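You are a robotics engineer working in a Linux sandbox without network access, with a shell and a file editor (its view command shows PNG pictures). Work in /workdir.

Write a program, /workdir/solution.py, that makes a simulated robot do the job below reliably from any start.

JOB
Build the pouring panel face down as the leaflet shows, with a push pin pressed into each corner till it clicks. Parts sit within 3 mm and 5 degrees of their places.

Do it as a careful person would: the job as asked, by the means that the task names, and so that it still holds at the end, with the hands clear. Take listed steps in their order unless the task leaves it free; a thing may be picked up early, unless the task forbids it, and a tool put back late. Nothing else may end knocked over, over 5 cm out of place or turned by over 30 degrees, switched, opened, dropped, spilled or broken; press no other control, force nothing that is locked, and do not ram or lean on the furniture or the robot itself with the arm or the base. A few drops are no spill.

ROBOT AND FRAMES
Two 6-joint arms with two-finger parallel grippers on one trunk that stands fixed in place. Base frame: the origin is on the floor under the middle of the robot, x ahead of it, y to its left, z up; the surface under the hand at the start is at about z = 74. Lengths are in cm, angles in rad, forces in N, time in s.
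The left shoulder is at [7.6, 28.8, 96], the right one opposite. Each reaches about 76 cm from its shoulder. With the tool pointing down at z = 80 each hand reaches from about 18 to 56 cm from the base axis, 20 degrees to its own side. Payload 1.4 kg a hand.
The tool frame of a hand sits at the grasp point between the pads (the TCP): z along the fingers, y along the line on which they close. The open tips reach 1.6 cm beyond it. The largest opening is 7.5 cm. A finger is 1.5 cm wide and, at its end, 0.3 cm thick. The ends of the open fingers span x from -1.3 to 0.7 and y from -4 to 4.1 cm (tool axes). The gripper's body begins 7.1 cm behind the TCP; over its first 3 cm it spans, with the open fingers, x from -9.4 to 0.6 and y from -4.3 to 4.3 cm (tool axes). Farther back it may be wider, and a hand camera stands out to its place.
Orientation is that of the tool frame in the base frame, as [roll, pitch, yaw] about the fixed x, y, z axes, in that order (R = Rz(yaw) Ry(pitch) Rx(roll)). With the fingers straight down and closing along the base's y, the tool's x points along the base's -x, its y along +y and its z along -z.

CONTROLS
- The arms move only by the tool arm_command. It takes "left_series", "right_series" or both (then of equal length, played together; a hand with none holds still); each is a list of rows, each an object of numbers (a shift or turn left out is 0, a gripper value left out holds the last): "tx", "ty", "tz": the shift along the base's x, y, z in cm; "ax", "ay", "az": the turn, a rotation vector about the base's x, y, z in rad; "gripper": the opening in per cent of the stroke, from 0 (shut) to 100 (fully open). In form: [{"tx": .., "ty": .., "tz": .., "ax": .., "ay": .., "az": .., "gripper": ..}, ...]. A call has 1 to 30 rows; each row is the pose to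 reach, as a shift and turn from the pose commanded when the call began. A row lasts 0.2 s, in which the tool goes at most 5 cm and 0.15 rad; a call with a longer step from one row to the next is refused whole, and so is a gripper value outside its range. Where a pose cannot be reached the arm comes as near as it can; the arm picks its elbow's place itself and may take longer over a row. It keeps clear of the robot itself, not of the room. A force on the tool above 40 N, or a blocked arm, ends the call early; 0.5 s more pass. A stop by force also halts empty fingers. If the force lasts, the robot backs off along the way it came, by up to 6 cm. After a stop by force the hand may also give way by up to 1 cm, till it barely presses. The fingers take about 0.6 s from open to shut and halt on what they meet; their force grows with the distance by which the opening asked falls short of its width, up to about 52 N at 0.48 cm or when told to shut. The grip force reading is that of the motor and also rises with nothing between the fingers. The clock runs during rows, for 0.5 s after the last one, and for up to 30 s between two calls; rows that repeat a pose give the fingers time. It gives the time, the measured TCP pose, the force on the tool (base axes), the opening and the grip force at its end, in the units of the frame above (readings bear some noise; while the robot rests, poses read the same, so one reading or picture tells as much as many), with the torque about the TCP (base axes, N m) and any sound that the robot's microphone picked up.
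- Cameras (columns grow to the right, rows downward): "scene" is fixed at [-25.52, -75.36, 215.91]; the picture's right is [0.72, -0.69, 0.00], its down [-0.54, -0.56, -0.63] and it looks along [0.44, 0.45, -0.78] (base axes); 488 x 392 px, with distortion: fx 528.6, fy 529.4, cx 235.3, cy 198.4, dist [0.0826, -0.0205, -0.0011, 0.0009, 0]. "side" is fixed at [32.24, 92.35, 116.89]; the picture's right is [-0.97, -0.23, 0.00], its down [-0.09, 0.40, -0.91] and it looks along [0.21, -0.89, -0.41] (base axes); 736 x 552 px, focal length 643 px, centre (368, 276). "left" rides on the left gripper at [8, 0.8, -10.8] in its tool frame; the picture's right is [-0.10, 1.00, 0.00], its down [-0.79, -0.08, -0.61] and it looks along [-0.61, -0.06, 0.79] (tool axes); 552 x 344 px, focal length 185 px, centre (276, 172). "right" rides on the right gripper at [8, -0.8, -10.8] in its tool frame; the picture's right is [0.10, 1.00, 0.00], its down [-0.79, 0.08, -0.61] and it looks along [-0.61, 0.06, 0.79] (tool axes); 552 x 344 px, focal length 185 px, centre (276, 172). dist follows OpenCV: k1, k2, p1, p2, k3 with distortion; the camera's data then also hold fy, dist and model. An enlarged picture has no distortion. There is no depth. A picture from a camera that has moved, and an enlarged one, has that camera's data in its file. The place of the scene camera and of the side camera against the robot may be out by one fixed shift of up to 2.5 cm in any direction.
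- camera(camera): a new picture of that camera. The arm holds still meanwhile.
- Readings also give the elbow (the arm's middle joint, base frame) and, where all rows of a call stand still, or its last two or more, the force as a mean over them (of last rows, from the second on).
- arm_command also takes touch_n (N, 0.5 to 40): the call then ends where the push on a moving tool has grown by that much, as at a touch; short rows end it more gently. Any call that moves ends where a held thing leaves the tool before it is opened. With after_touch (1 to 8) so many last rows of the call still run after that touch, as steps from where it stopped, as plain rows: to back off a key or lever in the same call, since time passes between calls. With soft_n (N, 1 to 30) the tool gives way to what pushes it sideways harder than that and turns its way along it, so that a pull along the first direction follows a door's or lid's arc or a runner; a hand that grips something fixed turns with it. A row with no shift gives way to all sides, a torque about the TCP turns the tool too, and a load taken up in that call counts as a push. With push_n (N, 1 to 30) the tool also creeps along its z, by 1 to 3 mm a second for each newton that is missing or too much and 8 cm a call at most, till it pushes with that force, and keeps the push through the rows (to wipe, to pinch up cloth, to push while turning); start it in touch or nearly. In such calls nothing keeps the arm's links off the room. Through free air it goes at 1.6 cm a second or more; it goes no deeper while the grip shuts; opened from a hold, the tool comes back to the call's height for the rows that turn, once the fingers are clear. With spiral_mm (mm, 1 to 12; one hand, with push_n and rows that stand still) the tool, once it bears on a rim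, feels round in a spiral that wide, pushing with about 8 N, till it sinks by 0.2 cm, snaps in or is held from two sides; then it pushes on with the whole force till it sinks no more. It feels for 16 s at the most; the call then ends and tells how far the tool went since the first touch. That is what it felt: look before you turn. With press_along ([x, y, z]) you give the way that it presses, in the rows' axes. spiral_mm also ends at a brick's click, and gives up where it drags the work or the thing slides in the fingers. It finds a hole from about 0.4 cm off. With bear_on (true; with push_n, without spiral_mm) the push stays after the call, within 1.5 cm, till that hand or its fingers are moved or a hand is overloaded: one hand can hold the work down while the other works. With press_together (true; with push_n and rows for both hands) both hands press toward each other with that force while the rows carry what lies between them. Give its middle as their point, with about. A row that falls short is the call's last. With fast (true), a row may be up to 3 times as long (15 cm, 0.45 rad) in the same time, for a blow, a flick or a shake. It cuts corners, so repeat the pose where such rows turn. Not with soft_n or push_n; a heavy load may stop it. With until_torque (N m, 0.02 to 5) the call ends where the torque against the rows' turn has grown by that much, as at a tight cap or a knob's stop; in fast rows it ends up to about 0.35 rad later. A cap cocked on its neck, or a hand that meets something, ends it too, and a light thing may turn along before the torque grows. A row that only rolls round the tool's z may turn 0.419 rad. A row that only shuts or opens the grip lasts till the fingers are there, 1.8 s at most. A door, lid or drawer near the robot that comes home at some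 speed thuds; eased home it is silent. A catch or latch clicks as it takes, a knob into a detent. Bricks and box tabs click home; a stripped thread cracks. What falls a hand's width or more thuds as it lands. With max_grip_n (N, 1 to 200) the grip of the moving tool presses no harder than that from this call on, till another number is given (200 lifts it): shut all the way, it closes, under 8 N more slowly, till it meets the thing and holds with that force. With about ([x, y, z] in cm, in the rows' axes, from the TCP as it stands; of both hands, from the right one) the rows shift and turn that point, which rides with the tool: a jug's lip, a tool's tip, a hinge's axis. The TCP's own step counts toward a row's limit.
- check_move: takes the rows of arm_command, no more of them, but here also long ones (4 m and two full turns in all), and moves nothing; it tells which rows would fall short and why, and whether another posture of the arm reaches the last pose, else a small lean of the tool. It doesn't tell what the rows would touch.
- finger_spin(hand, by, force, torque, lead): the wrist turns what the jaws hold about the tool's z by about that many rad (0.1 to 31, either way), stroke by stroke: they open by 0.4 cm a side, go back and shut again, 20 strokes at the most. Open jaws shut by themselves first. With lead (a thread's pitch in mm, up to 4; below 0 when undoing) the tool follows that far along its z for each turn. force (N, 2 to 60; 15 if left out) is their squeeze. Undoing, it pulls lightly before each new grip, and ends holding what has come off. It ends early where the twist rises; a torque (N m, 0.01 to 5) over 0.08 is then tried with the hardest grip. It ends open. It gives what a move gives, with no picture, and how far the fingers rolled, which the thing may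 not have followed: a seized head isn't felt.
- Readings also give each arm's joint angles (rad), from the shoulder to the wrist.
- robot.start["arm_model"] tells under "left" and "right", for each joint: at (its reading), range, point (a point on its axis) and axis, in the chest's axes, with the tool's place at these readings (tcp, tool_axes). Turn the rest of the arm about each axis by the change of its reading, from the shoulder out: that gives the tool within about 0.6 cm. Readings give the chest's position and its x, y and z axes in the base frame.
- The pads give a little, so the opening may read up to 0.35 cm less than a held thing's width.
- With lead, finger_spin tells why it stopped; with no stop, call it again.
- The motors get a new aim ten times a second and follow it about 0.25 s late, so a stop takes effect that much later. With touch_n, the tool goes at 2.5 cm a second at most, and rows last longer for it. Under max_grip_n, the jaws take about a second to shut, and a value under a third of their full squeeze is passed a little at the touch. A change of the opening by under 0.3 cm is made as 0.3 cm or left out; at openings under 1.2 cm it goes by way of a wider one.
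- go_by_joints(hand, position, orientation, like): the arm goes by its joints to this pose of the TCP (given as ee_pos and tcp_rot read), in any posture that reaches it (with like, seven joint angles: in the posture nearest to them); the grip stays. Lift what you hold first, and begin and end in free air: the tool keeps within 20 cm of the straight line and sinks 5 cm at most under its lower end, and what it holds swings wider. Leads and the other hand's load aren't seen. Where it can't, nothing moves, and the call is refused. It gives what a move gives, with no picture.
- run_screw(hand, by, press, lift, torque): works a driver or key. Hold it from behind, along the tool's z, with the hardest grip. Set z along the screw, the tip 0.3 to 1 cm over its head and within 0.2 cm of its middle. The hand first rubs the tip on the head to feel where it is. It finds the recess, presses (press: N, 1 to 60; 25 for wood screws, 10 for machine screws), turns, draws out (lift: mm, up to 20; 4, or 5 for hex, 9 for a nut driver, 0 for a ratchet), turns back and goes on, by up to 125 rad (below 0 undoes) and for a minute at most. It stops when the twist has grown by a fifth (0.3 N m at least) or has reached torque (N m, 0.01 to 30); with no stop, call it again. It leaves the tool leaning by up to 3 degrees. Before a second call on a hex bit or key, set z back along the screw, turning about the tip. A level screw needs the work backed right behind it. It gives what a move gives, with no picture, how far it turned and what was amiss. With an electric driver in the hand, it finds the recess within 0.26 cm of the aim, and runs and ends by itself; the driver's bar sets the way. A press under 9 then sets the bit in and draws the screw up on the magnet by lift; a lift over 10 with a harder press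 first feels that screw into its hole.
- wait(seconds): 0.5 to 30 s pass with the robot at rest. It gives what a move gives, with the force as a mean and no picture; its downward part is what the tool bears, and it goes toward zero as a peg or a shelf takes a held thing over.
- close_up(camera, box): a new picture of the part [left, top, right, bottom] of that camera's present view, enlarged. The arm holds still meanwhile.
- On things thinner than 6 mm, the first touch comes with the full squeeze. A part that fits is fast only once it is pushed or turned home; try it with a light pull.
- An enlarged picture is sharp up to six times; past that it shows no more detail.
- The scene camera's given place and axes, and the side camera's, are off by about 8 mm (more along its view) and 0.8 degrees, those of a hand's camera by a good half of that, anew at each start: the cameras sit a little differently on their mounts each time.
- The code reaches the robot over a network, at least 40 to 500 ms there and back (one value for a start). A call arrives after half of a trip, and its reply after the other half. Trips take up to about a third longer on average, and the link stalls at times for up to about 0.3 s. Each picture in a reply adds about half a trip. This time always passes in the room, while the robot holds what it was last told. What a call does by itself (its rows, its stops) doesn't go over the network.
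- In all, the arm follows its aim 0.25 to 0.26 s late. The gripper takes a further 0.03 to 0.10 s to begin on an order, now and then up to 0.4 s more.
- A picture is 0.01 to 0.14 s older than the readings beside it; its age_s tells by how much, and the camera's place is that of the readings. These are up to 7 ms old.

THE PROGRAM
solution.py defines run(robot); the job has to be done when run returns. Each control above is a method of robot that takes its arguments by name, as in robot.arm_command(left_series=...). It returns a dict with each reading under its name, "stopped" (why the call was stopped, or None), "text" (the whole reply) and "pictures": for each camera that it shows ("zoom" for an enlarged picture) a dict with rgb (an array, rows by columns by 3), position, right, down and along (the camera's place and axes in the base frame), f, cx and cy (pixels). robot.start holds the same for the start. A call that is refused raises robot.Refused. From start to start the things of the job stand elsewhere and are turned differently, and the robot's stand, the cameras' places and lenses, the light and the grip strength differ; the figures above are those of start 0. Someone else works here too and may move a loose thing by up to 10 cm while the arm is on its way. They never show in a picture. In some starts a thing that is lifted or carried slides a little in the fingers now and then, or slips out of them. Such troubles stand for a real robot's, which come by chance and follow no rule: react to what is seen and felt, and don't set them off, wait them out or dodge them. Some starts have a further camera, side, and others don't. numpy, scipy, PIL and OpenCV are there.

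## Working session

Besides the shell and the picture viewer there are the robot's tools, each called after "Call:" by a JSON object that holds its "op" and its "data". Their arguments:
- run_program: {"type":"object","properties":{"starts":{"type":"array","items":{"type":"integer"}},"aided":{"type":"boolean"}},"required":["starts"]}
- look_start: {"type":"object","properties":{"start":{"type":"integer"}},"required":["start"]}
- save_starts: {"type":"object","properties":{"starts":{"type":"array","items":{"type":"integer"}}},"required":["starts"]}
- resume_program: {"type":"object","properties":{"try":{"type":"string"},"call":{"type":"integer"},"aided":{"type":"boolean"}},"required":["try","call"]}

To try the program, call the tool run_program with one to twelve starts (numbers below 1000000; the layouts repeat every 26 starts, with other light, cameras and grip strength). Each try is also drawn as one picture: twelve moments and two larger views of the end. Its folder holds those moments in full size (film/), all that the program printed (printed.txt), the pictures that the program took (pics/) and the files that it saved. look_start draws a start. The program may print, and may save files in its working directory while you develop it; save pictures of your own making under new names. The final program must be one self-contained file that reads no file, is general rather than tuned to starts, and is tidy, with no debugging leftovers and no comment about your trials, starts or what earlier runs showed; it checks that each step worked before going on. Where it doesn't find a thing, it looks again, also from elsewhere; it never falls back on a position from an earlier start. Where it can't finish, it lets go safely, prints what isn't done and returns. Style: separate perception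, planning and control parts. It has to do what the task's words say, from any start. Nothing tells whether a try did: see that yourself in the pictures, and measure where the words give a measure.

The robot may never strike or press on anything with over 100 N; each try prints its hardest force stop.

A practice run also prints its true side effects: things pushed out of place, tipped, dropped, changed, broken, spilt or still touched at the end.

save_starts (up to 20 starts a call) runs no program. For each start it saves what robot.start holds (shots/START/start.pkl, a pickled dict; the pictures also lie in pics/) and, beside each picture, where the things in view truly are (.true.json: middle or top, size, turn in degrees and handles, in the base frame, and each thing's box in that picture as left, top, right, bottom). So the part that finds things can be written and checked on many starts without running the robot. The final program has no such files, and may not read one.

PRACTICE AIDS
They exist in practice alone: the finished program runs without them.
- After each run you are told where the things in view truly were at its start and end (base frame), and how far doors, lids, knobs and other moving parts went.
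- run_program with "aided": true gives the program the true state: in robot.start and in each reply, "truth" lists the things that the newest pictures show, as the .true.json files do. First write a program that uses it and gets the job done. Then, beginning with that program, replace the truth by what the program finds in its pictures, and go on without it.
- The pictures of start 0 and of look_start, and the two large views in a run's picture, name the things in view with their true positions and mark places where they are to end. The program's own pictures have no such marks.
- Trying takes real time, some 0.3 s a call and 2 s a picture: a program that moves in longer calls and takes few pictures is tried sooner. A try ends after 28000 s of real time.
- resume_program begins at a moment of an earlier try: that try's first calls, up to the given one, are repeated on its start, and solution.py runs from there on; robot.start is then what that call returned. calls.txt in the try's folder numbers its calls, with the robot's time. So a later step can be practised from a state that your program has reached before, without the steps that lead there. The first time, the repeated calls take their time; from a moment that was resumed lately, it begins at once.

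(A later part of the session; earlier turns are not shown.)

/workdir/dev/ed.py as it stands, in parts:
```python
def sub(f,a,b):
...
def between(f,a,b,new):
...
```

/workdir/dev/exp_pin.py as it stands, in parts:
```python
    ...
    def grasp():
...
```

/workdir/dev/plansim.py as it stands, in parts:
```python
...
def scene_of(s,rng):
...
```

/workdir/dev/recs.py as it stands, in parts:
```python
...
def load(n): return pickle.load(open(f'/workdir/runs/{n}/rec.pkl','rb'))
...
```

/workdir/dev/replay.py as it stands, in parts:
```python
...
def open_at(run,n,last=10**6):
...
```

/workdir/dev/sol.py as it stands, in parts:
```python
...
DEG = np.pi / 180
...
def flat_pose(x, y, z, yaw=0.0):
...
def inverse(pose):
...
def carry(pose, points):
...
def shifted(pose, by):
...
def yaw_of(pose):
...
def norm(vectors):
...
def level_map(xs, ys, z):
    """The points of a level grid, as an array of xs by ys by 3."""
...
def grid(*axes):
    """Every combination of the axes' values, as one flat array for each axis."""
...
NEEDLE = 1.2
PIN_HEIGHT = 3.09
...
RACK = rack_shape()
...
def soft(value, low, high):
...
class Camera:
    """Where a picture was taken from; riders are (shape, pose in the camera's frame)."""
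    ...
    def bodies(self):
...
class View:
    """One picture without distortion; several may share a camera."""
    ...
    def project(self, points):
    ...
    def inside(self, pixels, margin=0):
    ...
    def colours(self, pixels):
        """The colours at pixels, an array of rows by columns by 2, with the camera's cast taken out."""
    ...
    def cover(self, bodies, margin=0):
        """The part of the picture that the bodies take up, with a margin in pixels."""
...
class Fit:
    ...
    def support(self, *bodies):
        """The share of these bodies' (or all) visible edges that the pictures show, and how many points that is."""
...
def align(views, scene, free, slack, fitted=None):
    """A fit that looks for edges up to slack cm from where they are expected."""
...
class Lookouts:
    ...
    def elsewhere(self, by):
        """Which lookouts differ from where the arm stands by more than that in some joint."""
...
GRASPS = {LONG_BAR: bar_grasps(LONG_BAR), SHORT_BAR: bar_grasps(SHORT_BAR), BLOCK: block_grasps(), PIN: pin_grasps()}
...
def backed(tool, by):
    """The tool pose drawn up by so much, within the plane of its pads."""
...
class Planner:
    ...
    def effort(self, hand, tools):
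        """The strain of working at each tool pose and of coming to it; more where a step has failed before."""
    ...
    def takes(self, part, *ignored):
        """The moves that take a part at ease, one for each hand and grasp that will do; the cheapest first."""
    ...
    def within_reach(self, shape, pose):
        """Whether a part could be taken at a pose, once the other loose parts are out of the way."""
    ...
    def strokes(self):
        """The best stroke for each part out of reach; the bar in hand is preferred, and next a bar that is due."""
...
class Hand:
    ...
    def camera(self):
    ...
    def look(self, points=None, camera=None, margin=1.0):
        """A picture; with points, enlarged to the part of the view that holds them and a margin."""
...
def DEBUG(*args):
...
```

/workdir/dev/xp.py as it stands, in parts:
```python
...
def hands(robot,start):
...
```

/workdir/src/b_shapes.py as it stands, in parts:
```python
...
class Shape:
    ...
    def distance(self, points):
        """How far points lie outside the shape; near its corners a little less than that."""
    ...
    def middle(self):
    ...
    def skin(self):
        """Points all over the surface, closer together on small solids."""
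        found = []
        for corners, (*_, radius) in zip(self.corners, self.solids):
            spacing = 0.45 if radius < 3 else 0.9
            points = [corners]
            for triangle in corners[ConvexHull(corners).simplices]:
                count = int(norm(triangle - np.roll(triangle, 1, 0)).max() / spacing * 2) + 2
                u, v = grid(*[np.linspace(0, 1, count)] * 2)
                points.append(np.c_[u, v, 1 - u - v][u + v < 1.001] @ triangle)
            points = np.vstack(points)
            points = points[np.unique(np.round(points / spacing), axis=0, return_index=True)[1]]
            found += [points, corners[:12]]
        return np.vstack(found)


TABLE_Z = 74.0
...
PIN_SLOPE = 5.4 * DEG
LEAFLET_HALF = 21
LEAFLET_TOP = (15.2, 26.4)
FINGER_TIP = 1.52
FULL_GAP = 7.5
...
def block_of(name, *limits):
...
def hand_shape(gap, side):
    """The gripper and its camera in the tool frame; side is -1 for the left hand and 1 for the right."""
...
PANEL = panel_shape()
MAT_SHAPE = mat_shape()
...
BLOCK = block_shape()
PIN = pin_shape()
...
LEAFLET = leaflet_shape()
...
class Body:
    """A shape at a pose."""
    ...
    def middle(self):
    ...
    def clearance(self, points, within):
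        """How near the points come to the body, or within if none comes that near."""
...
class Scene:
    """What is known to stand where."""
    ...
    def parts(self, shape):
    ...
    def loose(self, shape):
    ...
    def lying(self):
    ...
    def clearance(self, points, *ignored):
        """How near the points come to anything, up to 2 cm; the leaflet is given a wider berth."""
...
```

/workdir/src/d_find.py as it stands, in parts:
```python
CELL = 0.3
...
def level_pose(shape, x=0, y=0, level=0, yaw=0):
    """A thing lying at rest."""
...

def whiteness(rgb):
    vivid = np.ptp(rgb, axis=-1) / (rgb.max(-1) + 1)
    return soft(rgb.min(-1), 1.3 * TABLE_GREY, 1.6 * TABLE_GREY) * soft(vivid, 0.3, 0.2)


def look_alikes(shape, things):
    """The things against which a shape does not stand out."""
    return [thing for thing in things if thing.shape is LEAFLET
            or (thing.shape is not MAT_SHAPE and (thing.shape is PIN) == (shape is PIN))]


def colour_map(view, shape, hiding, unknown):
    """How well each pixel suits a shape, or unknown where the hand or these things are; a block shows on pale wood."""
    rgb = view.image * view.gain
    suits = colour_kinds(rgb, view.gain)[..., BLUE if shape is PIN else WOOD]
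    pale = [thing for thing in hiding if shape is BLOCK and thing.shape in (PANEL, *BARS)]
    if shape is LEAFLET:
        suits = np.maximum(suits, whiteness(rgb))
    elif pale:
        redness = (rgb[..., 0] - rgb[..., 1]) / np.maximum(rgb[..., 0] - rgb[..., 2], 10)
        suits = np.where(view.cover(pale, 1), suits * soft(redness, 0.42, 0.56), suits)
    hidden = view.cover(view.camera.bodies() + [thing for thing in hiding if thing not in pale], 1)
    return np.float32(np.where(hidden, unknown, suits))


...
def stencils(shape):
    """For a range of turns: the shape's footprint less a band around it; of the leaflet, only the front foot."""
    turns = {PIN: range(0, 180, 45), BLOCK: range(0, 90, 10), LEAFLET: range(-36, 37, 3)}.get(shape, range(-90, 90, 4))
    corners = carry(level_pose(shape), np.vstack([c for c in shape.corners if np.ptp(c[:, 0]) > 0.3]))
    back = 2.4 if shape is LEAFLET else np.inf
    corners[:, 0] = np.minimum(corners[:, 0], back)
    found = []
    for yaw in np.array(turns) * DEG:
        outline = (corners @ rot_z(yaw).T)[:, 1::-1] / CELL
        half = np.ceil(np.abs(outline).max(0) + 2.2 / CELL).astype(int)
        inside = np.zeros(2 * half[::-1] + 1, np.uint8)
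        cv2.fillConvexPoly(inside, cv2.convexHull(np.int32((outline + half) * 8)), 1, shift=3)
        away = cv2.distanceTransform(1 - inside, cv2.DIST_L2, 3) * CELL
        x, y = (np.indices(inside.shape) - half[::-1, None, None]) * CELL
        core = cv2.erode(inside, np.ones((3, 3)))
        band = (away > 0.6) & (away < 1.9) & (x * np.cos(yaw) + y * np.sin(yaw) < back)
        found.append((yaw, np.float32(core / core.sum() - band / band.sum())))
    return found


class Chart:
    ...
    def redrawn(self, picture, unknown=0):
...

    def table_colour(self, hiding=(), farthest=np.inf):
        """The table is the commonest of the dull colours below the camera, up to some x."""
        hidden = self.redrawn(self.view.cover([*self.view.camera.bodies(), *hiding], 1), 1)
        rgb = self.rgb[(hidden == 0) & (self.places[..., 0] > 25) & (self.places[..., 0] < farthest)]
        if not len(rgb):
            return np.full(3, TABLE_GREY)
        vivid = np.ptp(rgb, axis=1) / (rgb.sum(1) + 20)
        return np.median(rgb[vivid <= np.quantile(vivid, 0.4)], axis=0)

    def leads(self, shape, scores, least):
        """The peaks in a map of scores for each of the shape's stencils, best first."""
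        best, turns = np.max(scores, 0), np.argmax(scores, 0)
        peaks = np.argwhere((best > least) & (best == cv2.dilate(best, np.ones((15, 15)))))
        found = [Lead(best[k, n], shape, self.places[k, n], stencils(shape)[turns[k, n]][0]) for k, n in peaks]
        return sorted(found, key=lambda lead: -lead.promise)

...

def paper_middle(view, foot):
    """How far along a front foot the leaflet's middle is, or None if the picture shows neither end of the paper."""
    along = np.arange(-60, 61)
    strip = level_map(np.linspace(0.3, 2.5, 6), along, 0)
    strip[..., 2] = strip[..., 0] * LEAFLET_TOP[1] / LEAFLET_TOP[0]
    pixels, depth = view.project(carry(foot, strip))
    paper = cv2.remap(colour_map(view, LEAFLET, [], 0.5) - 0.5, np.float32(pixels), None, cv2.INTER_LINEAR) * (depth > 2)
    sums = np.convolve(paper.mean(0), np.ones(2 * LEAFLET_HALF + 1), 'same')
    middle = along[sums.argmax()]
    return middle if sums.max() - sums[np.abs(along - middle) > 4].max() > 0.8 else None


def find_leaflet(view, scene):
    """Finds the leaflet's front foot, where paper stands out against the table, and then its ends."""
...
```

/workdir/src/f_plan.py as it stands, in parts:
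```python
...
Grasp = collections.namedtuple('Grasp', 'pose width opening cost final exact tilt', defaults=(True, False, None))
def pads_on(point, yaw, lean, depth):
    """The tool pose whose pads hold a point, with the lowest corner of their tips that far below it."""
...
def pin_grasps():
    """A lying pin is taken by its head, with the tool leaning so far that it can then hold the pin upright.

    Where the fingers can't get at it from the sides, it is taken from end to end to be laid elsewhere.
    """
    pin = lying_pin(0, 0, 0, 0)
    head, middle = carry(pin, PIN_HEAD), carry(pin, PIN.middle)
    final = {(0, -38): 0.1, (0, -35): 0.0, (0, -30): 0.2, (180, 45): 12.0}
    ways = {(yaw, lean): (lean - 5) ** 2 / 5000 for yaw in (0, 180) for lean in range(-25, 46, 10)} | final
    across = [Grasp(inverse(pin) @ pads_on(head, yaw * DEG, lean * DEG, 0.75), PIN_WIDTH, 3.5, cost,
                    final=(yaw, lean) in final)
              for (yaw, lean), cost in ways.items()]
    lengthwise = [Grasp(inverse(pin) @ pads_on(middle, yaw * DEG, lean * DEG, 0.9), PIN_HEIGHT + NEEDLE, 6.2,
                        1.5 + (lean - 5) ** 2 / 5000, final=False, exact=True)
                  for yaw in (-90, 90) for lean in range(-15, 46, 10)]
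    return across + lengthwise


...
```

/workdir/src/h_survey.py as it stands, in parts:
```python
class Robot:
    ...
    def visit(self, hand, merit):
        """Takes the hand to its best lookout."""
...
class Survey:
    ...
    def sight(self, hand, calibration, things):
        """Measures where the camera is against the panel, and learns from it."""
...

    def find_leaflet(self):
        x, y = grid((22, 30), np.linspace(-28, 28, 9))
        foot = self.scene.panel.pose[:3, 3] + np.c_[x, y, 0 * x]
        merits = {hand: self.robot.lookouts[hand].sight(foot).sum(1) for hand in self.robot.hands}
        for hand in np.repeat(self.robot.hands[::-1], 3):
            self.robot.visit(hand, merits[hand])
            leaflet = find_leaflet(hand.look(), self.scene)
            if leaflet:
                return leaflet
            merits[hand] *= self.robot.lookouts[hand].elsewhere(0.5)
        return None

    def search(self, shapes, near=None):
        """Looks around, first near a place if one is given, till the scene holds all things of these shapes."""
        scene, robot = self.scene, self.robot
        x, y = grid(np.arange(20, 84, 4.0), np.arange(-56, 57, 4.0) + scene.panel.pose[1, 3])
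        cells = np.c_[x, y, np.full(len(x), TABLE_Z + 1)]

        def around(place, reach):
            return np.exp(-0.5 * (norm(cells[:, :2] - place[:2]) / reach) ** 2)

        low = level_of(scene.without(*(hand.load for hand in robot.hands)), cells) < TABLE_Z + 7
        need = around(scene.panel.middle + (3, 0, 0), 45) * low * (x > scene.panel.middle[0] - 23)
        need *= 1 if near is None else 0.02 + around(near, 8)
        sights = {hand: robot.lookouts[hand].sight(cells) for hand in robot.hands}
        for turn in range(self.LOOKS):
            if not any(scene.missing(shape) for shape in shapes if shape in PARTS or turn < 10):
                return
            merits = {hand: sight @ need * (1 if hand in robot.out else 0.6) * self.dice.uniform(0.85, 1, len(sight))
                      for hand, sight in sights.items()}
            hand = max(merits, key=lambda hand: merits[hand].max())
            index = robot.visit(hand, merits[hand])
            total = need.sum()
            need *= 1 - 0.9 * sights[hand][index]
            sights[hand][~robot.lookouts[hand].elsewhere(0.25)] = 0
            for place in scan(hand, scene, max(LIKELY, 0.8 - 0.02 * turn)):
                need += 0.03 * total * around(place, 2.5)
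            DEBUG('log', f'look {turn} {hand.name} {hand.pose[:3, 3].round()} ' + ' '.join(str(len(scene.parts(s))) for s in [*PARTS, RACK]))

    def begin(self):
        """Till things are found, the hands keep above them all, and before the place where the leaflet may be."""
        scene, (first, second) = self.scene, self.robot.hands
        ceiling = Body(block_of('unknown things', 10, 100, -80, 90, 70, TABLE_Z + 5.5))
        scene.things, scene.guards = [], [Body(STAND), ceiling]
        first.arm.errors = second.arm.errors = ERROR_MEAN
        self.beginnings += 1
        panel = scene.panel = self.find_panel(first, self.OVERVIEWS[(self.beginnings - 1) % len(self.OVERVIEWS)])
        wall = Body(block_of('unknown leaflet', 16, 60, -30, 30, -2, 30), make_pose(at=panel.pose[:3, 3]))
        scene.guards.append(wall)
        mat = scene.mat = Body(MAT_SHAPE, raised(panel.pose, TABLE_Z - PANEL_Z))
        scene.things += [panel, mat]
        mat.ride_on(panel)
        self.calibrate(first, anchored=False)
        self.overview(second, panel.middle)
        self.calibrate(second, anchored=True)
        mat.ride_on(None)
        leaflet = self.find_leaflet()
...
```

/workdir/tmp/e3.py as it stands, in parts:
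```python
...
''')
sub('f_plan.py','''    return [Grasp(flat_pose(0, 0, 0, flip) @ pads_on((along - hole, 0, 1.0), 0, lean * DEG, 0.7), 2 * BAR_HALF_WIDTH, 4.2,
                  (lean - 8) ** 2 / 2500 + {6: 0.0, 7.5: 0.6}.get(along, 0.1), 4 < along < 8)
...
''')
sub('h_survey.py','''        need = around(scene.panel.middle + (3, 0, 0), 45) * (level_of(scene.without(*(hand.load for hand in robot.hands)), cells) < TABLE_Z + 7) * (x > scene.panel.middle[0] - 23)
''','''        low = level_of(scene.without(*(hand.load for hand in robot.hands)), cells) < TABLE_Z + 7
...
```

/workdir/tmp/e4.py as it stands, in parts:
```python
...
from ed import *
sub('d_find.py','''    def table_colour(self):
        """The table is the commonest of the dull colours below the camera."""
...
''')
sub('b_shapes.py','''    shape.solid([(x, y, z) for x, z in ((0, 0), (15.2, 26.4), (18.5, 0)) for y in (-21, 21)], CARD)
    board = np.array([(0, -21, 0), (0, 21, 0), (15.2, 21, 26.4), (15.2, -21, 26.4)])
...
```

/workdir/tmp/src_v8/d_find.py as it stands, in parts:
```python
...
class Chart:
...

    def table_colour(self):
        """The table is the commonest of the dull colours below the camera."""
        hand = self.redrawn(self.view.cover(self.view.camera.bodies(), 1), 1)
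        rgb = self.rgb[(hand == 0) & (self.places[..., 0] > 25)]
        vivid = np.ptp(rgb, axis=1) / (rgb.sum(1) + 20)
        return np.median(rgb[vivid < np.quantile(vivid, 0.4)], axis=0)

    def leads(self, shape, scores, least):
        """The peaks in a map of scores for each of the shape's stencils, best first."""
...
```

View /workdir/tmp/p.png

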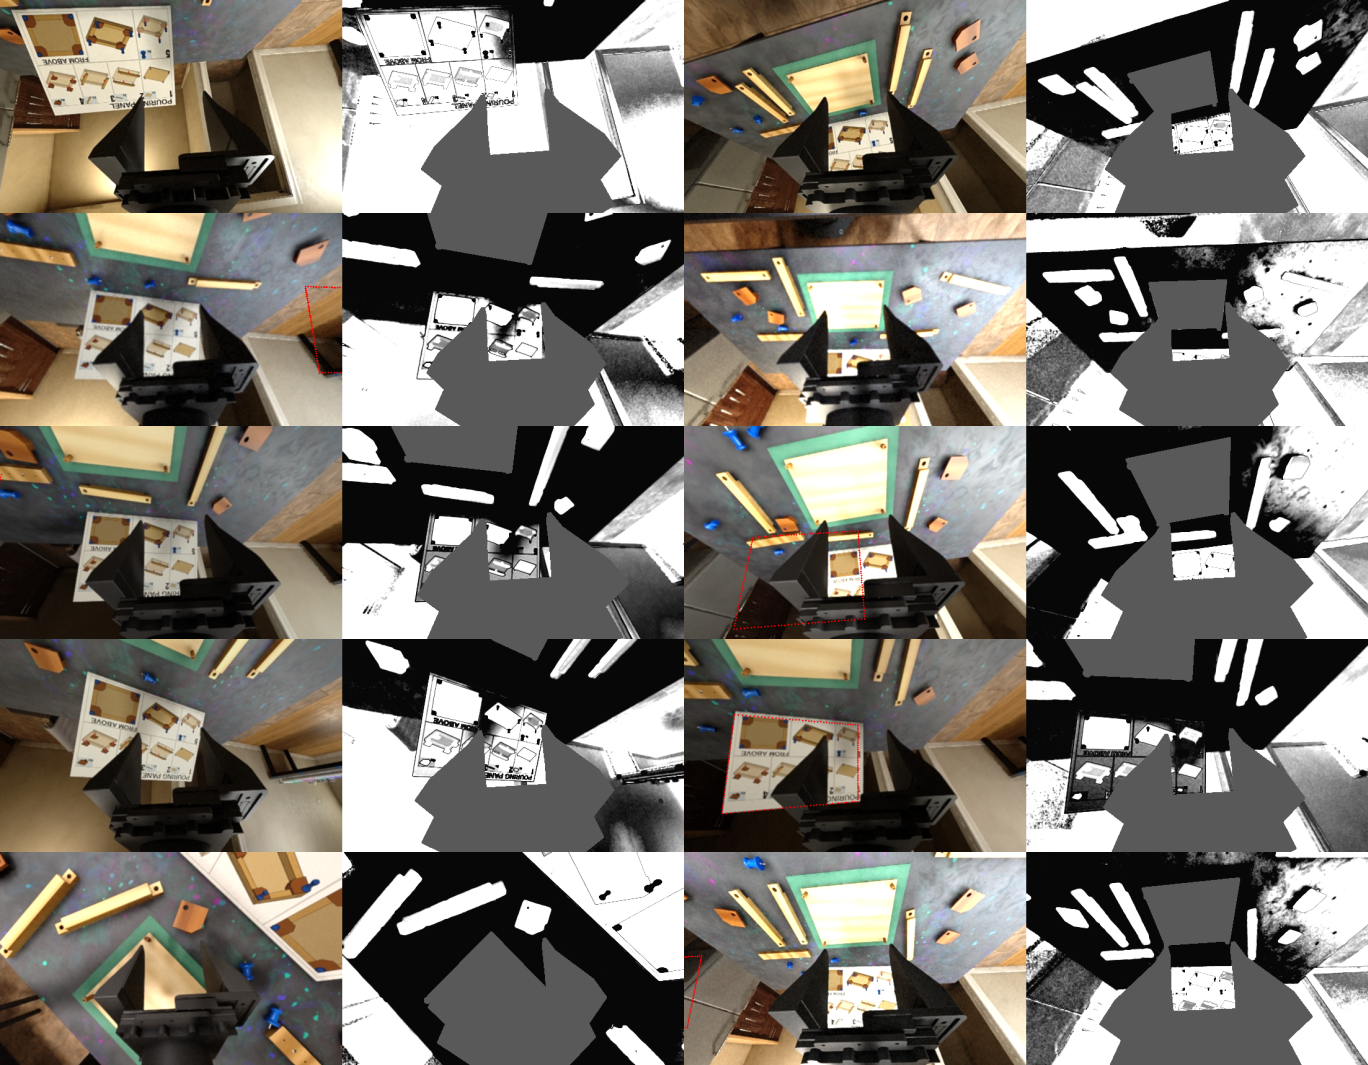

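```bash
cd /workdir; export OMP_NUM_THREADS=1 OPENBLAS_NUM_THREADS=1; cat > tmp/e5.py <<'E'
import sys; sys.path.insert(0,'dev')
from ed import *
between('d_find.py','    def table_colour(self, hiding','    def leads(','''    def table_colour(self):
        """The table is the commonest of the dull colours below the camera."""
        hand = self.redrawn(self.view.cover(self.view.camera.bodies(), 1), 1)
        rgb = self.rgb[(hand == 0) & (self.places[..., 0] > 25)]
        vivid = np.ptp(rgb, axis=1) / (rgb.sum(1) + 20)
        return np.median(rgb[vivid < np.quantile(vivid, 0.4)], axis=0)

''')
between('d_find.py','def whiteness(rgb):','def look_alikes','')
sub('d_find.py','''    if shape is LEAFLET:
        suits = np.maximum(suits, whiteness(rgb))
    elif pale:''','''    if pale:''')
between('d_find.py','''    """For a range of turns: the shape's footprint''','    found = []\n    for yaw','''    """For a range of turns: the shape's footprint less a band around it."""
    turns = {PIN: range(0, 180, 45), BLOCK: range(0, 90, 10)}.get(shape, range(-90, 90, 4))
    corners = carry(level_pose(shape), np.vstack([c for c in shape.corners if np.ptp(c[:, 0]) > 0.3]))
''')
sub('d_find.py','''        x, y = (np.indices(inside.shape) - half[::-1, None, None]) * CELL
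''','')
sub('d_find.py','''        band = (away > 0.6) & (away < 1.9) & (x * np.cos(yaw) + y * np.sin(yaw) < back)''','''        band = (away > 0.6) & (away < 1.9)''')
between('d_find.py','def paper_middle(view, foot):',None,'''class LeafletFinder:
    """Adds up, picture by picture, where along each line behind the panel the table steps up to white paper."""

    ALONG = np.arange(-50, 51)

    def __init__(self, scene):
        self.scene, self.views = scene, []
        behind, yaw = grid(np.arange(LEAFLET_NEAREST, 38, 0.4), np.arange(-20, 21) * DEG)
        self.lines = shifted(flat_pose(behind, 0, TABLE_Z, yaw), scene.panel.middle * (1, 1, 0))
        self.steps = np.zeros((len(self.lines), len(self.ALONG)))

    def add(self, view):
        hidden = view.cover(view.camera.bodies() + [self.scene.panel], 2)

        def sample(x):
            z = max(x, 0) * LEAFLET_TOP[1] / LEAFLET_TOP[0]
            pixels, depth = view.project(carry(self.lines, level_map([x], self.ALONG, z)[0]))
            shown = cv2.remap(1 - hidden, np.float32(pixels), None, cv2.INTER_NEAREST) * (depth > 2)
            return np.where(shown[..., None] > 0, view.colours(pixels), np.nan)

        table = np.max([sample(x).max(-1) for x in (-1.4, -0.7)], 0)
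        paper = np.max([sample(x).min(-1) for x in (0.3, 0.7, 1.1)], 0)
        self.steps += np.nan_to_num(soft(paper / (table + 2), 0.95, 1.2) - 0.5)
        self.views.append(view)

    def leaflet(self):
        """The leaflet, if the pictures so far show its front foot and where that ends; else None."""
        sums = cv2.blur(np.clip(self.steps, -1, 1), (2 * LEAFLET_HALF + 1, 1), borderType=cv2.BORDER_CONSTANT)
        line, k = np.unravel_index(sums.argmax(), sums.shape)
        rival = sums[line, np.abs(self.ALONG - self.ALONG[k]) > 5].max()
        leaflet = Body(LEAFLET, self.lines[line] @ flat_pose(0, self.ALONG[k], 0))
        share, _ = align(self.views, self.scene.things + [leaflet], {leaflet: lying(1.0, 0.03)}, 2.0).support()
        DEBUG('match', self.views[-1], [leaflet], self.scene.things, [('le', share), ('s', sums.max()), ('r', sums.max() - rival)])
        return leaflet if sums.max() > 0.4 and sums.max() - rival > 0.04 and share > 0.5 else None
''')
sub('b_shapes.py','''LEAFLET_HALF = 21
''','''LEAFLET_HALF = 21
LEAFLET_NEAREST = 16    # behind the panel's middle
''')
E
python3 tmp/e5.py; python3 dev/build.py; cat > tmp/evleaf.py <<'E'
import sys,glob,os; sys.path.insert(0,'/workdir/dev')
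import replay
from xp import *
D=pickle.load(open('/workdir/tmp/leaf.pkl','rb'))
info=[]
sol.DEBUG=lambda tag,*a: info.append(a)
for run,panel,mat,lf,cams in sorted(D,key=lambda d:int(d[0].split('start')[1])%26):
    sc=Scene(); sc.panel=Body(PANEL,panel); sc.mat=Body(MAT_SHAPE,mat); sc.things=[sc.panel,sc.mat]; res=[]; F=LeafletFinder(sc)
    for n,name,pose,gap,sd,mount,gain,pic in cams[:4]:
        cam=Camera(pose,[(hand_shape(round(gap+.1,1),sd),inverse(mount))]); v=View({**pic,'rgb':replay.rgb(run,n,name)},cam,gain)
        F.add(v); ok=F.leaflet(); l=info[-1][1][0]
        r=inverse(panel)@l.pose; res.append(f'{"+" if ok else "-"}{r[0,3]:.0f},{r[1,3]:.0f},{np.degrees(yaw_of(r)):.0f}('+','.join(f'{100*x[1]:.0f}' for x in info[-1][3])+')')
    print(int(run.split('start')[1])%26,run[1:3]+run[9:],' '.join(res),flush=True)
E
time timeout 550 python3 tmp/evleaf.py
```

```text
0 4378 +26,12,-9(68,50,7) +25,11,-9(71,80,13) +25,11,-9(67,100,26) +25,11,-9(66,100,27)
1 4253 +25,10,8(76,50,7) +25,10,8(79,95,14) +25,10,8(79,95,14) +25,10,8(71,99,18)
1 4379 +26,10,8(75,50,9) +25,9,8(81,58,15) +25,9,8(81,58,15) +25,10,8(63,86,21)
2 44106 +30,1,1(75,50,13) +30,1,1(68,78,20) +30,1,1(71,95,20) +30,1,1(64,94,19)
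3 44107 +26,8,-4(83,50,13) +26,8,-4(84,53,17) +26,8,-4(84,74,23) +26,8,-4(83,74,23)
4 4256 +25,-1,-8(86,41,13) +25,-1,-8(86,91,27) +25,-1,-8(87,100,27) +25,-1,-8(84,100,27)
4 4382 +25,-1,-7(92,50,14) +25,-1,-8(88,72,21) +25,-1,-8(83,100,26) +25,-1,-8(79,100,26)
5 4257 +26,2,-1(85,50,7) +26,2,-1(70,99,21) +26,2,-0(74,100,27) +26,2,-0(74,100,28)
5 44109 +26,2,-1(86,49,12) +26,2,-1(88,83,8) +26,2,-1(78,91,15) +26,2,-1(79,97,23)
6 44110 +25,2,4(87,50,14) +25,2,4(68,98,23) +25,2,4(76,99,26) +25,2,4(71,99,25)
7 4259 +27,-4,2(91,50,12) +27,-4,2(94,78,19) +27,-4,2(83,90,24) +27,-4,2(85,100,27)
7 4385 +27,-4,2(75,50,14) +27,-4,2(78,86,20) +27,-5,3(71,90,25) +27,-5,2(74,94,26)
8 4260 +29,6,-3(89,48,9) +29,6,-3(89,79,14) +29,6,-3(89,79,14) +29,6,-3(81,79,14)
8 4386 +28,6,-3(61,50,12) +28,5,-2(64,86,15) +28,5,-1(51,85,14) +28,6,-3(59,86,23)
9 4387 +27,-1,-3(74,50,7) +27,-1,-3(77,85,8) +27,-1,-3(78,100,21) +27,-1,-3(78,100,21)
11 4263 +27,4,2(79,50,13) +27,4,2(80,85,12) +27,4,2(80,85,12) +27,3,2(78,94,21)
11 44115 +27,4,3(86,50,14) +27,4,2(82,100,22) +27,4,2(79,100,22) +27,4,2(79,100,22)
13 4391 +28,5,-1(75,50,14) +28,4,-1(64,100,26) +28,4,-1(67,100,28) +28,4,-1(67,100,28)
15 4267 +28,2,1(80,50,10) +27,3,1(73,94,14) +28,2,1(74,94,14) +27,3,1(75,100,20)
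15 44119 +27,2,1(99,45,5) +27,2,2(90,63,11) +27,2,2(87,95,18) +27,2,2(83,95,18)
16 4268 +27,0,0(65,46,7) +26,1,-3(93,67,14) +27,0,-3(87,94,17) +27,0,-3(87,94,17)
17 4395 -28,5,-2(96,35,6) +28,5,-2(81,77,20) +28,5,-2(78,100,24) +28,5,-2(76,100,24)
17 44121 -28,5,-2(96,36,6) +28,5,-2(74,77,19) +28,5,-2(79,92,18) +28,5,-2(79,92,18)
18 4270 +25,-0,1(80,50,12) +26,-0,1(66,100,26) +26,-0,2(70,99,27) +26,-0,2(71,100,28)
18 4396 +26,-0,2(84,50,14) +26,-1,2(73,100,28) +26,-0,2(70,100,27) +26,-0,2(71,100,27)
19 44123 +28,11,-3(71,50,14) +28,11,-3(64,76,21) +28,11,-3(69,78,28) +28,11,-3(69,78,28)
20 4398 +19,0,-1(51,45,7) +19,0,-1(54,77,7) +19,-1,-1(59,88,12)
21 4273 +24,4,0(72,50,7) +24,4,0(77,81,7) +24,4,0(76,91,11)
21 4399 +24,5,0(84,50,10) +24,5,0(86,90,10) +24,5,0(86,90,10) +24,5,0(87,91,19)
22 44100 +25,-5,8(66,50,8) -25,-5,8(68,80,4) +25,-6,8(68,98,16) +25,-6,8(67,100,11)
23 44101 +26,-8,3(79,50,7) +26,-7,3(78,78,16) +26,-7,3(71,78,16) +26,-7,3(73,78,16)
24 4276 +26,-4,-2(93,50,10) +26,-3,-2(86,85,12) +26,-3,0(59,100,17) +26,-3,0(59,100,19)
24 44102 +26,-4,-2(89,50,13) +26,-3,-2(81,100,26) +26,-3,-2(81,100,28) +26,-3,-2(80,100,27)
25 4277 +27,3,4(85,50,9) +27,2,5(67,100,23) +27,3,5(71,100,25) +27,3,5(73,100,25)
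25 44103 +27,3,5(80,50,9) +27,3,5(63,100,21) +27,3,5(62,100,25) +27,3,4(52,100,23)
real	0m40.866s
user	0m38.835s
sys	0m3.449s
```

```bash
cd /workdir; export OMP_NUM_THREADS=1 OPENBLAS_NUM_THREADS=1; cat > tmp/e6.py <<'E'
import sys; sys.path.insert(0,'dev')
from ed import *
between('d_find.py','        leaflet = Body(LEAFLET, self.lines[line]',None,'''        if sums.max() < 0.7 or sums.max() - rival < 0.06:
            return None
        leaflet = Body(LEAFLET, self.lines[line] @ flat_pose(0, self.ALONG[k], 0))
        align(self.views, self.scene.things + [leaflet], {leaflet: lying(0.6, 0.02)}, 1.5)
        DEBUG('match', self.views[-1], [leaflet], self.scene.things, [('s', sums.max()), ('r', sums.max() - rival)])
        return leaflet
''')
between('h_survey.py','    def find_leaflet(self):','    def search(','''    def find_leaflet(self):
        x, y = grid((22, 30), np.linspace(-28, 28, 9))
        foot = self.scene.panel.pose[:3, 3] + np.c_[x, y, 0 * x]
        finder = LeafletFinder(self.scene)
        for hand in self.robot.hands[::-1]:
            lookouts = self.robot.lookouts[hand]
            merit = lookouts.sight(foot).sum(1)
            for _ in range(5):
                self.robot.visit(hand, merit)
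                finder.add(hand.look())
                leaflet = finder.leaflet()
                if leaflet:
                    return leaflet
                merit *= lookouts.elsewhere(0.6)
        return None

''')
sub('h_survey.py',"block_of('unknown leaflet', 16, 60,","block_of('unknown leaflet', LEAFLET_NEAREST, 60,")
E
python3 tmp/e6.py; python3 dev/build.py; cat > tmp/rk.py <<'E'
import sys,glob,os; sys.path.insert(0,'/workdir/dev')
import replay
from xp import *
run='044_start103'
for n in (96,196,242,309,399,430,456):
    job=replay.open_at(run,n); sc,pl=job.scene,job.planner
    p=min(sc.parts(PIN),key=lambda p:norm(p.middle-(63,-27,75)))
    print(n,p.middle.round(2),sc.parts(RACK)[0].middle.round(2),'reach',pl.within_reach(PIN,p.pose),[(m.hand.name,round(m.cost,1),m.grasp.exact) for m in pl.takes(p)],'dist',pl.distance(p.middle).round(1),[(s.part.middle.round(),round(s.cost,1)) for s in pl.strokes()])
print([(t.shape.name,t.middle.round()) for t in sc.lying()])
E
python3 tmp/rk.py; cat dev/jobsim.py | head -60
```

```text
96 [ 62.85 -26.83  75.15] [ 59.88 -18.56  74.81] reach False [] dist 56.9 []
196 [ 62.85 -26.83  75.15] [ 59.88 -18.56  74.81] reach False [] dist 56.9 []
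242 [ 62.85 -26.83  75.15] [ 59.88 -18.56  74.81] reach False [] dist 56.9 []
"""the job's logic on the true layouts, with ideal skills; routes are checked"""
from plansim import *
OUT=[]
class W:
    def __init__(s,job): s.job,s.scene=job,job.scene
    def go(s,h,tool,gap=None):
        q=h.arm.motors_for(backed(tool,HOVER))
        if route(s.scene,h,q,gap) is None: raise Trouble('no clear way')
        s.put(h,tool)
    def put(s,h,tool): h.q=h.arm.motors_for(tool); h.pose=tool
    def up(s,h): s.put(h,(raised if h.load else backed)(h.pose,HOVER))
    def pick(s,m):
        h=m.hand; s.go(h,m.take,m.grasp.opening); m.part.pose=m.take@inverse(m.grasp.pose); h.hold(m.part,m.grasp); h.gap=m.grasp.width; s.up(h)
        OUT.append(f'{h.name[0]}{m.part.shape.name[0].upper()}{"e" if m.grasp.exact else ""}')
    def free(s,m):
        h=m.hand; s.go(h,m.put@inverse(m.part.local)); m.part.ride_on(None); h.load=None; h.gap=m.grasp.opening; s.up(h)
    def lay_down(s,m):
        s.free(m); OUT[-1]+=f'y{m.put[0,3]:.0f},{m.put[1,3]:.0f}'
        if m.grasp.tilt is not None:
            z=m.grasp.tilt[2,:3]; r=max([np.eye(4)]+ODD_RESTS[m.part.shape],key=lambda r:r[2,:3]@z); m.part.pose=m.put@inverse(m.grasp.tilt)@r; OUT[-1]+='T'
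    def mount(s,m):
        s.free(m); m.part.ride_on(s.scene.panel); m.part.local=raised(m.seat,0.85*(m.part.shape is PIN)); OUT[-1]+=f'm{m.cost:.1f}'
    def press(s,pin,h,tool): s.go(h,tool,4.0); s.up(h); pin.local=raised(pin.local,-0.85)
    def draw_panel(s,m): s.go(m.hand,m.take,m.grasp.opening); s.scene.panel.pose=m.put; s.up(m.hand); OUT.append('PULL')
    def rake(s,st):
        h=st.move.hand; tool=st.start@inverse(st.move.part.local); s.go(h,raised(tool,1)); s.put(h,shifted(tool,st.shift)); s.up(h)
        p0=st.part.middle; d=st.shift-RUN_UP*unit(st.shift); P0=st.part.pose; g=s.job.rng
        for _ in range(20):
            st.part.pose=swung(shifted(P0,d*g.uniform(.85,1.05)+np.cross(UP,d)*g.normal(0,.15)),p0+d,g.normal(0,.1 if st.part.shape in BARS else .7))
            if s.scene.room(carry(st.part.pose,st.part.shape.skin),st.part,h.load)>0: break
        else: st.part.pose=shifted(P0,d)
        OUT[-1]+=f'(F{st.part.shape.name[0]}{p0[0]:.0f},{p0[1]:.0f}>{st.part.middle[0]:.0f},{st.part.middle[1]:.0f};{st.cost:.0f})'
def sim(s,odd=None,seed=0):
    OUT.clear(); job=Job.__new__(Job); sc=job.scene=scene_of(s,np.random.default_rng(s+100*seed)); H=[Hand(F,n) for n in('right','left')]
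    ox,lx={17:(1.3,1.2),19:(2,3),20:(1.5,1.2),22:(-.2,-.2),14:(1.1,.2),12:(.5,1.2),13:(-1.2,-.1),0:(-.5,-1.5),2:(-.2,-2.5)}.get(s,(1,0)); H[1].arm.errors[6]=lx; job.rng=np.random.default_rng(seed)
    for b in sc.things: b.pose=shifted(b.pose,(ox+.3,0,0))
    for h in H: h.q=h.arm.solve(tool_pose((24,-52*h.arm.side,100),-0.9*h.arm.side)); h.pose=h.arm.tool(h.q)
    if odd: odd(sc)
    job.robot=type('R',(),dict(hands=H,out=[H[0]])); job.planner=Planner(sc,H); job.worker=W(job); job.strokes=job.gatherings=job.draws=0
    job.find_missing=lambda *a:None; job.robot.recover=lambda:None; job.refused=OSError; sc.forget=lambda p:None; sol.print=lambda *a:None; T=[time.process_time()]; gaps=[]
    def dbg(tag,*a):
        if tag=='step': gaps.append(time.process_time()-T[-1]); T.append(time.process_time())
        if tag=='log' and a[0].startswith('TROUBLE'):
            OUT.append('!'+a[0][8:])
            if sum(o[0]=='!' for o in OUT)>2: raise KeyboardInterrupt
    sol.DEBUG=dbg
    try: job.build()
    except KeyboardInterrupt: pass
    print(s,' '.join(OUT),f'| t{sum(gaps):.0f} max{max(gaps):.0f}',flush=True)
if __name__=='__main__':
    for s in sys.argv[1:]: sim(int(s)%26,seed=int(s)//26)Traceback (most recent call last):
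  File "/workdir/tmp/rk.py", line 6, in <module>
    job=replay.open_at(run,n); sc,pl=job.scene,job.planner
  File "/workdir/dev/replay.py", line 29, in open_at
    return E.load_state(f'/workdir/runs/{run}/st/{n}.pkl',E.R) if n else Job(E.R)
           ~~~~~~~~~~~~^^^^^^^^^^^^^^^^^^^^^^^^^^^^^^^^^^^^^^^
  File "/workdir/dev/exp_job.py", line 23, in load_state
    job=U(io.BytesIO(zlib.decompress(open(path,'rb').read()))).load(); job.refused=robot.Refused if robot else OSError; return job
                                     ~~~~^^^^^^^^^^^
FileNotFoundError: [Errno 2] No such file or directory: '/workdir/runs/044_start103/st/309.pkl'
```

```bash
cd /workdir; export OMP_NUM_THREADS=1 OPENBLAS_NUM_THREADS=1; cat > tmp/rk.py <<'E'
import sys,glob,os; sys.path.insert(0,'/workdir/dev')
import replay
from xp import *
job=replay.open_at('044_start103',948); sc,pl=job.scene,job.planner
p=sc.loose(PIN)[0]; h=job.robot.hands[0]; rack=sc.parts(RACK)[0]
print('gap pin-rack',rack.clearance(carry(p.pose,PIN.skin),3))
for g in GRASPS[PIN]:
    tool=p.pose@g.pose; e=pl.effort(h,tool)
    if np.isfinite(e):
        skin=hand_shape(g.opening,1).skin; tips=skin[:,2]>-1.25
        print(g.exact,tool[:3,2].round(2),tool[:3,1].round(2),round(float(e),1),[round(sc.clearance(carry(backed(tool,up),skin[~tips]),p),2) for up in (0,1.5,3.5)],[round(sc.clearance(carry(backed(tool,up+.55),skin[tips]),p),2) for up in (0,1.5,3.5)])
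E
python3 tmp/rk.py; timeout 500 python3 dev/jobsim.py 25 51 77; python3 - <<'E'
import sys; sys.path.insert(0,'/workdir/dev')
from plansim import *
# gaps between each loose part and the other things, in all layouts
for s in range(26):
    sc=scene_of(s,np.random.default_rng(0))
    r=[]
    for p in sc.lying():
        for t in sc.things:
            if t is not p and t.shape in (RACK,LEAFLET):
                d=t.clearance(carry(p.pose,p.shape.skin),2.0)
                if d<1.6: r.append(f'{p.shape.name[:3]}{p.middle[:2].round()}-{t.shape.name[:4]}:{d:.1f}')
    print(s,r,end='; ')
E
```

```text
gap pin-rack -0.021080549442428653
True [ 0.42  0.05 -0.91] [-0.09  1.    0.02] 0.0 [np.float64(1.14), 2.0, 2.0] [np.float64(0.14), np.float64(0.73), 2.0]
True [ 0.57  0.06 -0.82] [-0.09  1.    0.02] 0.0 [np.float64(0.9), 2.0, 2.0] [np.float64(0.09), np.float64(0.73), 2.0]
True [ 0.7   0.07 -0.71] [-0.09  1.    0.02] 0.0 [np.float64(0.58), 2.0, 2.0] [np.float64(0.0), np.float64(0.79), 2.0]
25 lL(Fp68,3>64,-7;-10)y50,11 lLm1.9 lLm0.4 lSm1.0 PULL rPy33,-6 rPy40,-7 lCy45,32 lCy54,32 lPey51,37 rSm1.0 lCm0.3 lCm0.3 rCm1.8 rCy41,9 lCm1.8 lPm0.1 rPm0.1 lPm1.9 rPm1.9 | t43 max11
25 lL(Fp68,3>65,-7;-10)y50,11 lLm1.9 lLm0.4 lSm1.0 PULL rPy40,-7 lCy45,32 lCy54,32 rPey39,-12 lPy36,30 rSm1.0 lCm0.3 lCm0.3 rCm1.8 rCy41,9 lCm1.8 lPm0.1 lPm0.1 lPm1.9 rPy41,-7 rPm1.9 | t49 max12
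25 rS(Fp68,3>62,7;-11)y34,-11 lLm1.9 PULL lLm0.1 rSm1.0 rPy40,-7 lCy45,32 lCy53,32 lPey33,-10 lPey33,-6 lSm1.4 lCm0.3 lCm0.3 rCm1.8 rCy45,11 lCm1.8 rPm0.1 rPm0.1 lPm1.9 rPy38,-6 rPm1.9 | t42 max12
0 ['pus[ 62. -37.]-rack:0.7']; 1 []; 2 []; 3 []; 4 []; 5 []; 6 []; 7 []; 8 []; 9 []; 10 []; 11 []; 12 ['pus[66. -9.]-rack:0.9']; 13 []; 14 ['pus[ 65. -11.]-rack:1.0']; 15 ['pus[ 57. -11.]-rack:0.5']; 16 ['cor[ 52. -39.]-rack:1.0', 'pus[ 53. -26.]-rack:0.5']; 17 []; 18 ['pus[ 55. -33.]-rack:1.2']; 19 []; 20 []; 21 []; 22 ['pus[ 67. -10.]-rack:1.5']; 23 []; 24 []; 25 []; 
```

```bash
cd /workdir; export OMP_NUM_THREADS=1 OPENBLAS_NUM_THREADS=1; cat > tmp/e7.py <<'E'
import sys; sys.path.insert(0,'dev')
from ed import *
sub('f_plan.py','''    lengthwise = [Grasp(inverse(pin) @ pads_on(middle, yaw * DEG, lean * DEG, 0.9), PIN_HEIGHT + NEEDLE, 6.2,
                        1.5 + (lean - 5) ** 2 / 5000, final=False, exact=True)
                  for yaw in (-90, 90) for lean in range(-15, 46, 10)]
''','''    stances = [(lean, 0.0) for lean in range(-15, 46, 10)] + [*itertools.product(range(5, 36, 10), (0.35, -0.4))]
    lengthwise = [Grasp(inverse(pin) @ pads_on(middle + (0, side * ahead, 0), side * np.pi / 2, lean * DEG, 0.9),
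                        PIN_HEIGHT + NEEDLE, 6.2, 1.5 + 4 * abs(ahead) + (lean - 5) ** 2 / 5000, final=False, exact=True)
                  for side in (-1, 1) for lean, ahead in stances]
''')
sub('f_plan.py','''it is taken from end to end to be laid elsewhere.
''','''it is taken from end to end to be laid elsewhere; a little
    off its axis, if it lies against something.
''')
E
python3 tmp/e7.py; python3 dev/build.py exp_job; python3 tmp/rk.py;  python3 tmp/nw.py 044_start103 948 | tail -5; grep -A3 "push pin" shots/25/pics/*scene.true.json | tr -d ' \n' | cut -c1-900; ls shots/25/pics; grep -h "TROUBLE" -B12 runs/044_start123/log.txt | tail -22 | cut -c1-170
```

```text
gap pin-rack -0.021080549442428653
True [ 0.42  0.05 -0.91] [-0.09  1.    0.02] 0.0 [np.float64(1.14), 2.0, 2.0] [np.float64(0.14), np.float64(0.73), 2.0]
True [ 0.57  0.06 -0.82] [-0.09  1.    0.02] 0.0 [np.float64(0.9), 2.0, 2.0] [np.float64(0.09), np.float64(0.73), 2.0]
True [ 0.7   0.07 -0.71] [-0.09  1.    0.02] 0.0 [np.float64(0.58), 2.0, 2.0] [np.float64(0.0), np.float64(0.79), 2.0]
True [ 0.42  0.05 -0.91] [-0.09  1.    0.02] 0.0 [np.float64(1.13), 2.0, 2.0] [np.float64(0.38), np.float64(0.85), 2.0]
True [ 0.42  0.05 -0.91] [-0.09  1.    0.02] 0.0 [np.float64(1.15), 2.0, 2.0] [np.float64(-0.17), np.float64(0.69), 2.0]
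True [ 0.57  0.06 -0.82] [-0.09  1.    0.02] 0.0 [np.float64(0.9), 2.0, 2.0] [np.float64(0.35), np.float64(0.91), 2.0]
True [ 0.57  0.06 -0.82] [-0.09  1.    0.02] 0.0 [np.float64(0.9), 2.0, 2.0] [np.float64(-0.14), np.float64(0.73), 2.0]
[ 62.85 -26.83  75.15] takes [('right', np.float64(1.5), False, True), ('right', np.float64(1.5), False, True)] reach True
 spots 2500
  [0] None
  [1] 7.57956486816238
  [2] 10.085123941130846
{"time_s":0.0,"things":[{"name":"longbar","centre":[30.4,28.3,75.0],"size":[25.4,2.4,2.0],"yaw":98.0,"tilt":0,"foot_top_z":[74.0,76.0],"box":[165,142,202,186]},{"name":"shortbar","centre":[30.8,-3.5,75.0],"size":[20.3,2.4,2.0],"yaw":75.0,"tilt":0,"foot_top_z":[74.0,76.0],"box":[208,198,221,251]},{"name":"longbar","centre":[47.8,39.0,75.0],"size":[25.4,2.4,2.0],"yaw":163.0,"tilt":0,"foot_top_z":[74.0,76.0],"box":[184,131,263,141]},{"name":"shortbar","centre":[36.4,-30.7,75.0],"size":[20.3,2.4,2.0],"yaw":-83.0,"tilt":0,"foot_top_z":[74.0,76.0],"box":[251,258,307,326]},{"name":"cornerblock","centre":[69.4,44.6,74.9],"size":[5.6,5.6,1.9],"yaw":39.0,"tilt":0,"foot_top_z":[74.0,75.9],"box":[270,109,289,123]},{"name":"cornerblock","centre":[64.5,27.6,74.9],"size":[5.6,5.6,1.9],"yaw":-113.0,"tilt":0,"foot_top_z":[74.0,75.9],"box":[276,135,294,146]},{"name":"cornerblock","centre":[44.7,-10.2,74.9
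000_left.json
000_left.png
000_left.true.json
000_right.json
000_right.png
000_right.true.json
000_scene.json
000_scene.png
000_scene.true.json
000_side.json
000_side.png
000_side.true.json
 515   seen [[-0.04, 0.09, 0.21], [-0.04, 0.05, 0.07]]
 520   inspect 0.94 all 0.75 off [[-0.02, 0.09, -0.0], [-0.02, 0.03, 0.0]] tilt [-0.  0.]
 520 pick far corner block left cost 3.6 from [69.  7. 75.] to [52. 37. 74.]
 522   confirm 0.43 moved [-0.3   0.26 -0.23  0.    0.01  1.57]
 522 TROUBLE a corner block is not where it was
--
1290   grip 1.89 of 2.0 miss [-0.04 -0.04 -0.08] z [-0.21  0.52 -0.83] y [ 0.93  0.37 -0.  ]
1292   load 0.90/0.90/0.90 all 0.90 gap 1.89 slip [-0.03  0.04 -0.01 -0.01 -0.01  0.02] 
1292 mount push pin right cost 1.9 from [43. -6. 80.] to [42.  5. 77.] relay False q [ 0.52  0.89  1.47  0.56  0.53 -1.25]
1296   load 0.80/0.81 all 0.78 gap 1.89 slip [-0.06  0.01  0.09  0.   -0.02 -0.  ] panel [-0.14 -0.05  0.09]
1300   load 0.74/0.75 all 0.79 gap 1.89 slip [-0.02  0.    0.03  0.   -0.01 -0.01] panel [-0.04  0.06 -0.07]
1310   entry [[0.01, 0.02, 1.45]] joint 1 way [-0.37 -0.21 -1.  ] aside [ 0. -0.  0.]
1315   plunged [[-0.05, -0.0, 0.95]]
1316   down [[-0.19, 0.15, 0.89]]
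1317   load 0.76/0.76 all 0.79 gap 1.89 slip [-0.04 -0.    0.06  0.01 -0.01 -0.01] panel [-0.12  0.02 -0.05]
1317   seen [[-0.07, 0.17, 0.94]]
1322   inspect 0.01 all 0.61 off [[-0.0, 0.0, 0.91]] tilt [0.01 0.03]
1322   inspect 0.02 all 0.62 off [[0.19, 0.01, 0.99]] tilt [-0.02 -0.01]
1322 TROUBLE a push pin is not to be seen on its seat
1325   inspect 0.00 all 0.71 off [[0.01, -0.0, -0.11]] tilt [ 0.05 -0.02]
1325   inspect 0.01 all 0.68 off [[-0.06, 0.25, 0.31]] tilt [-0.03 -0.  ]
1325 TROUBLE a push pin is not where it was
```

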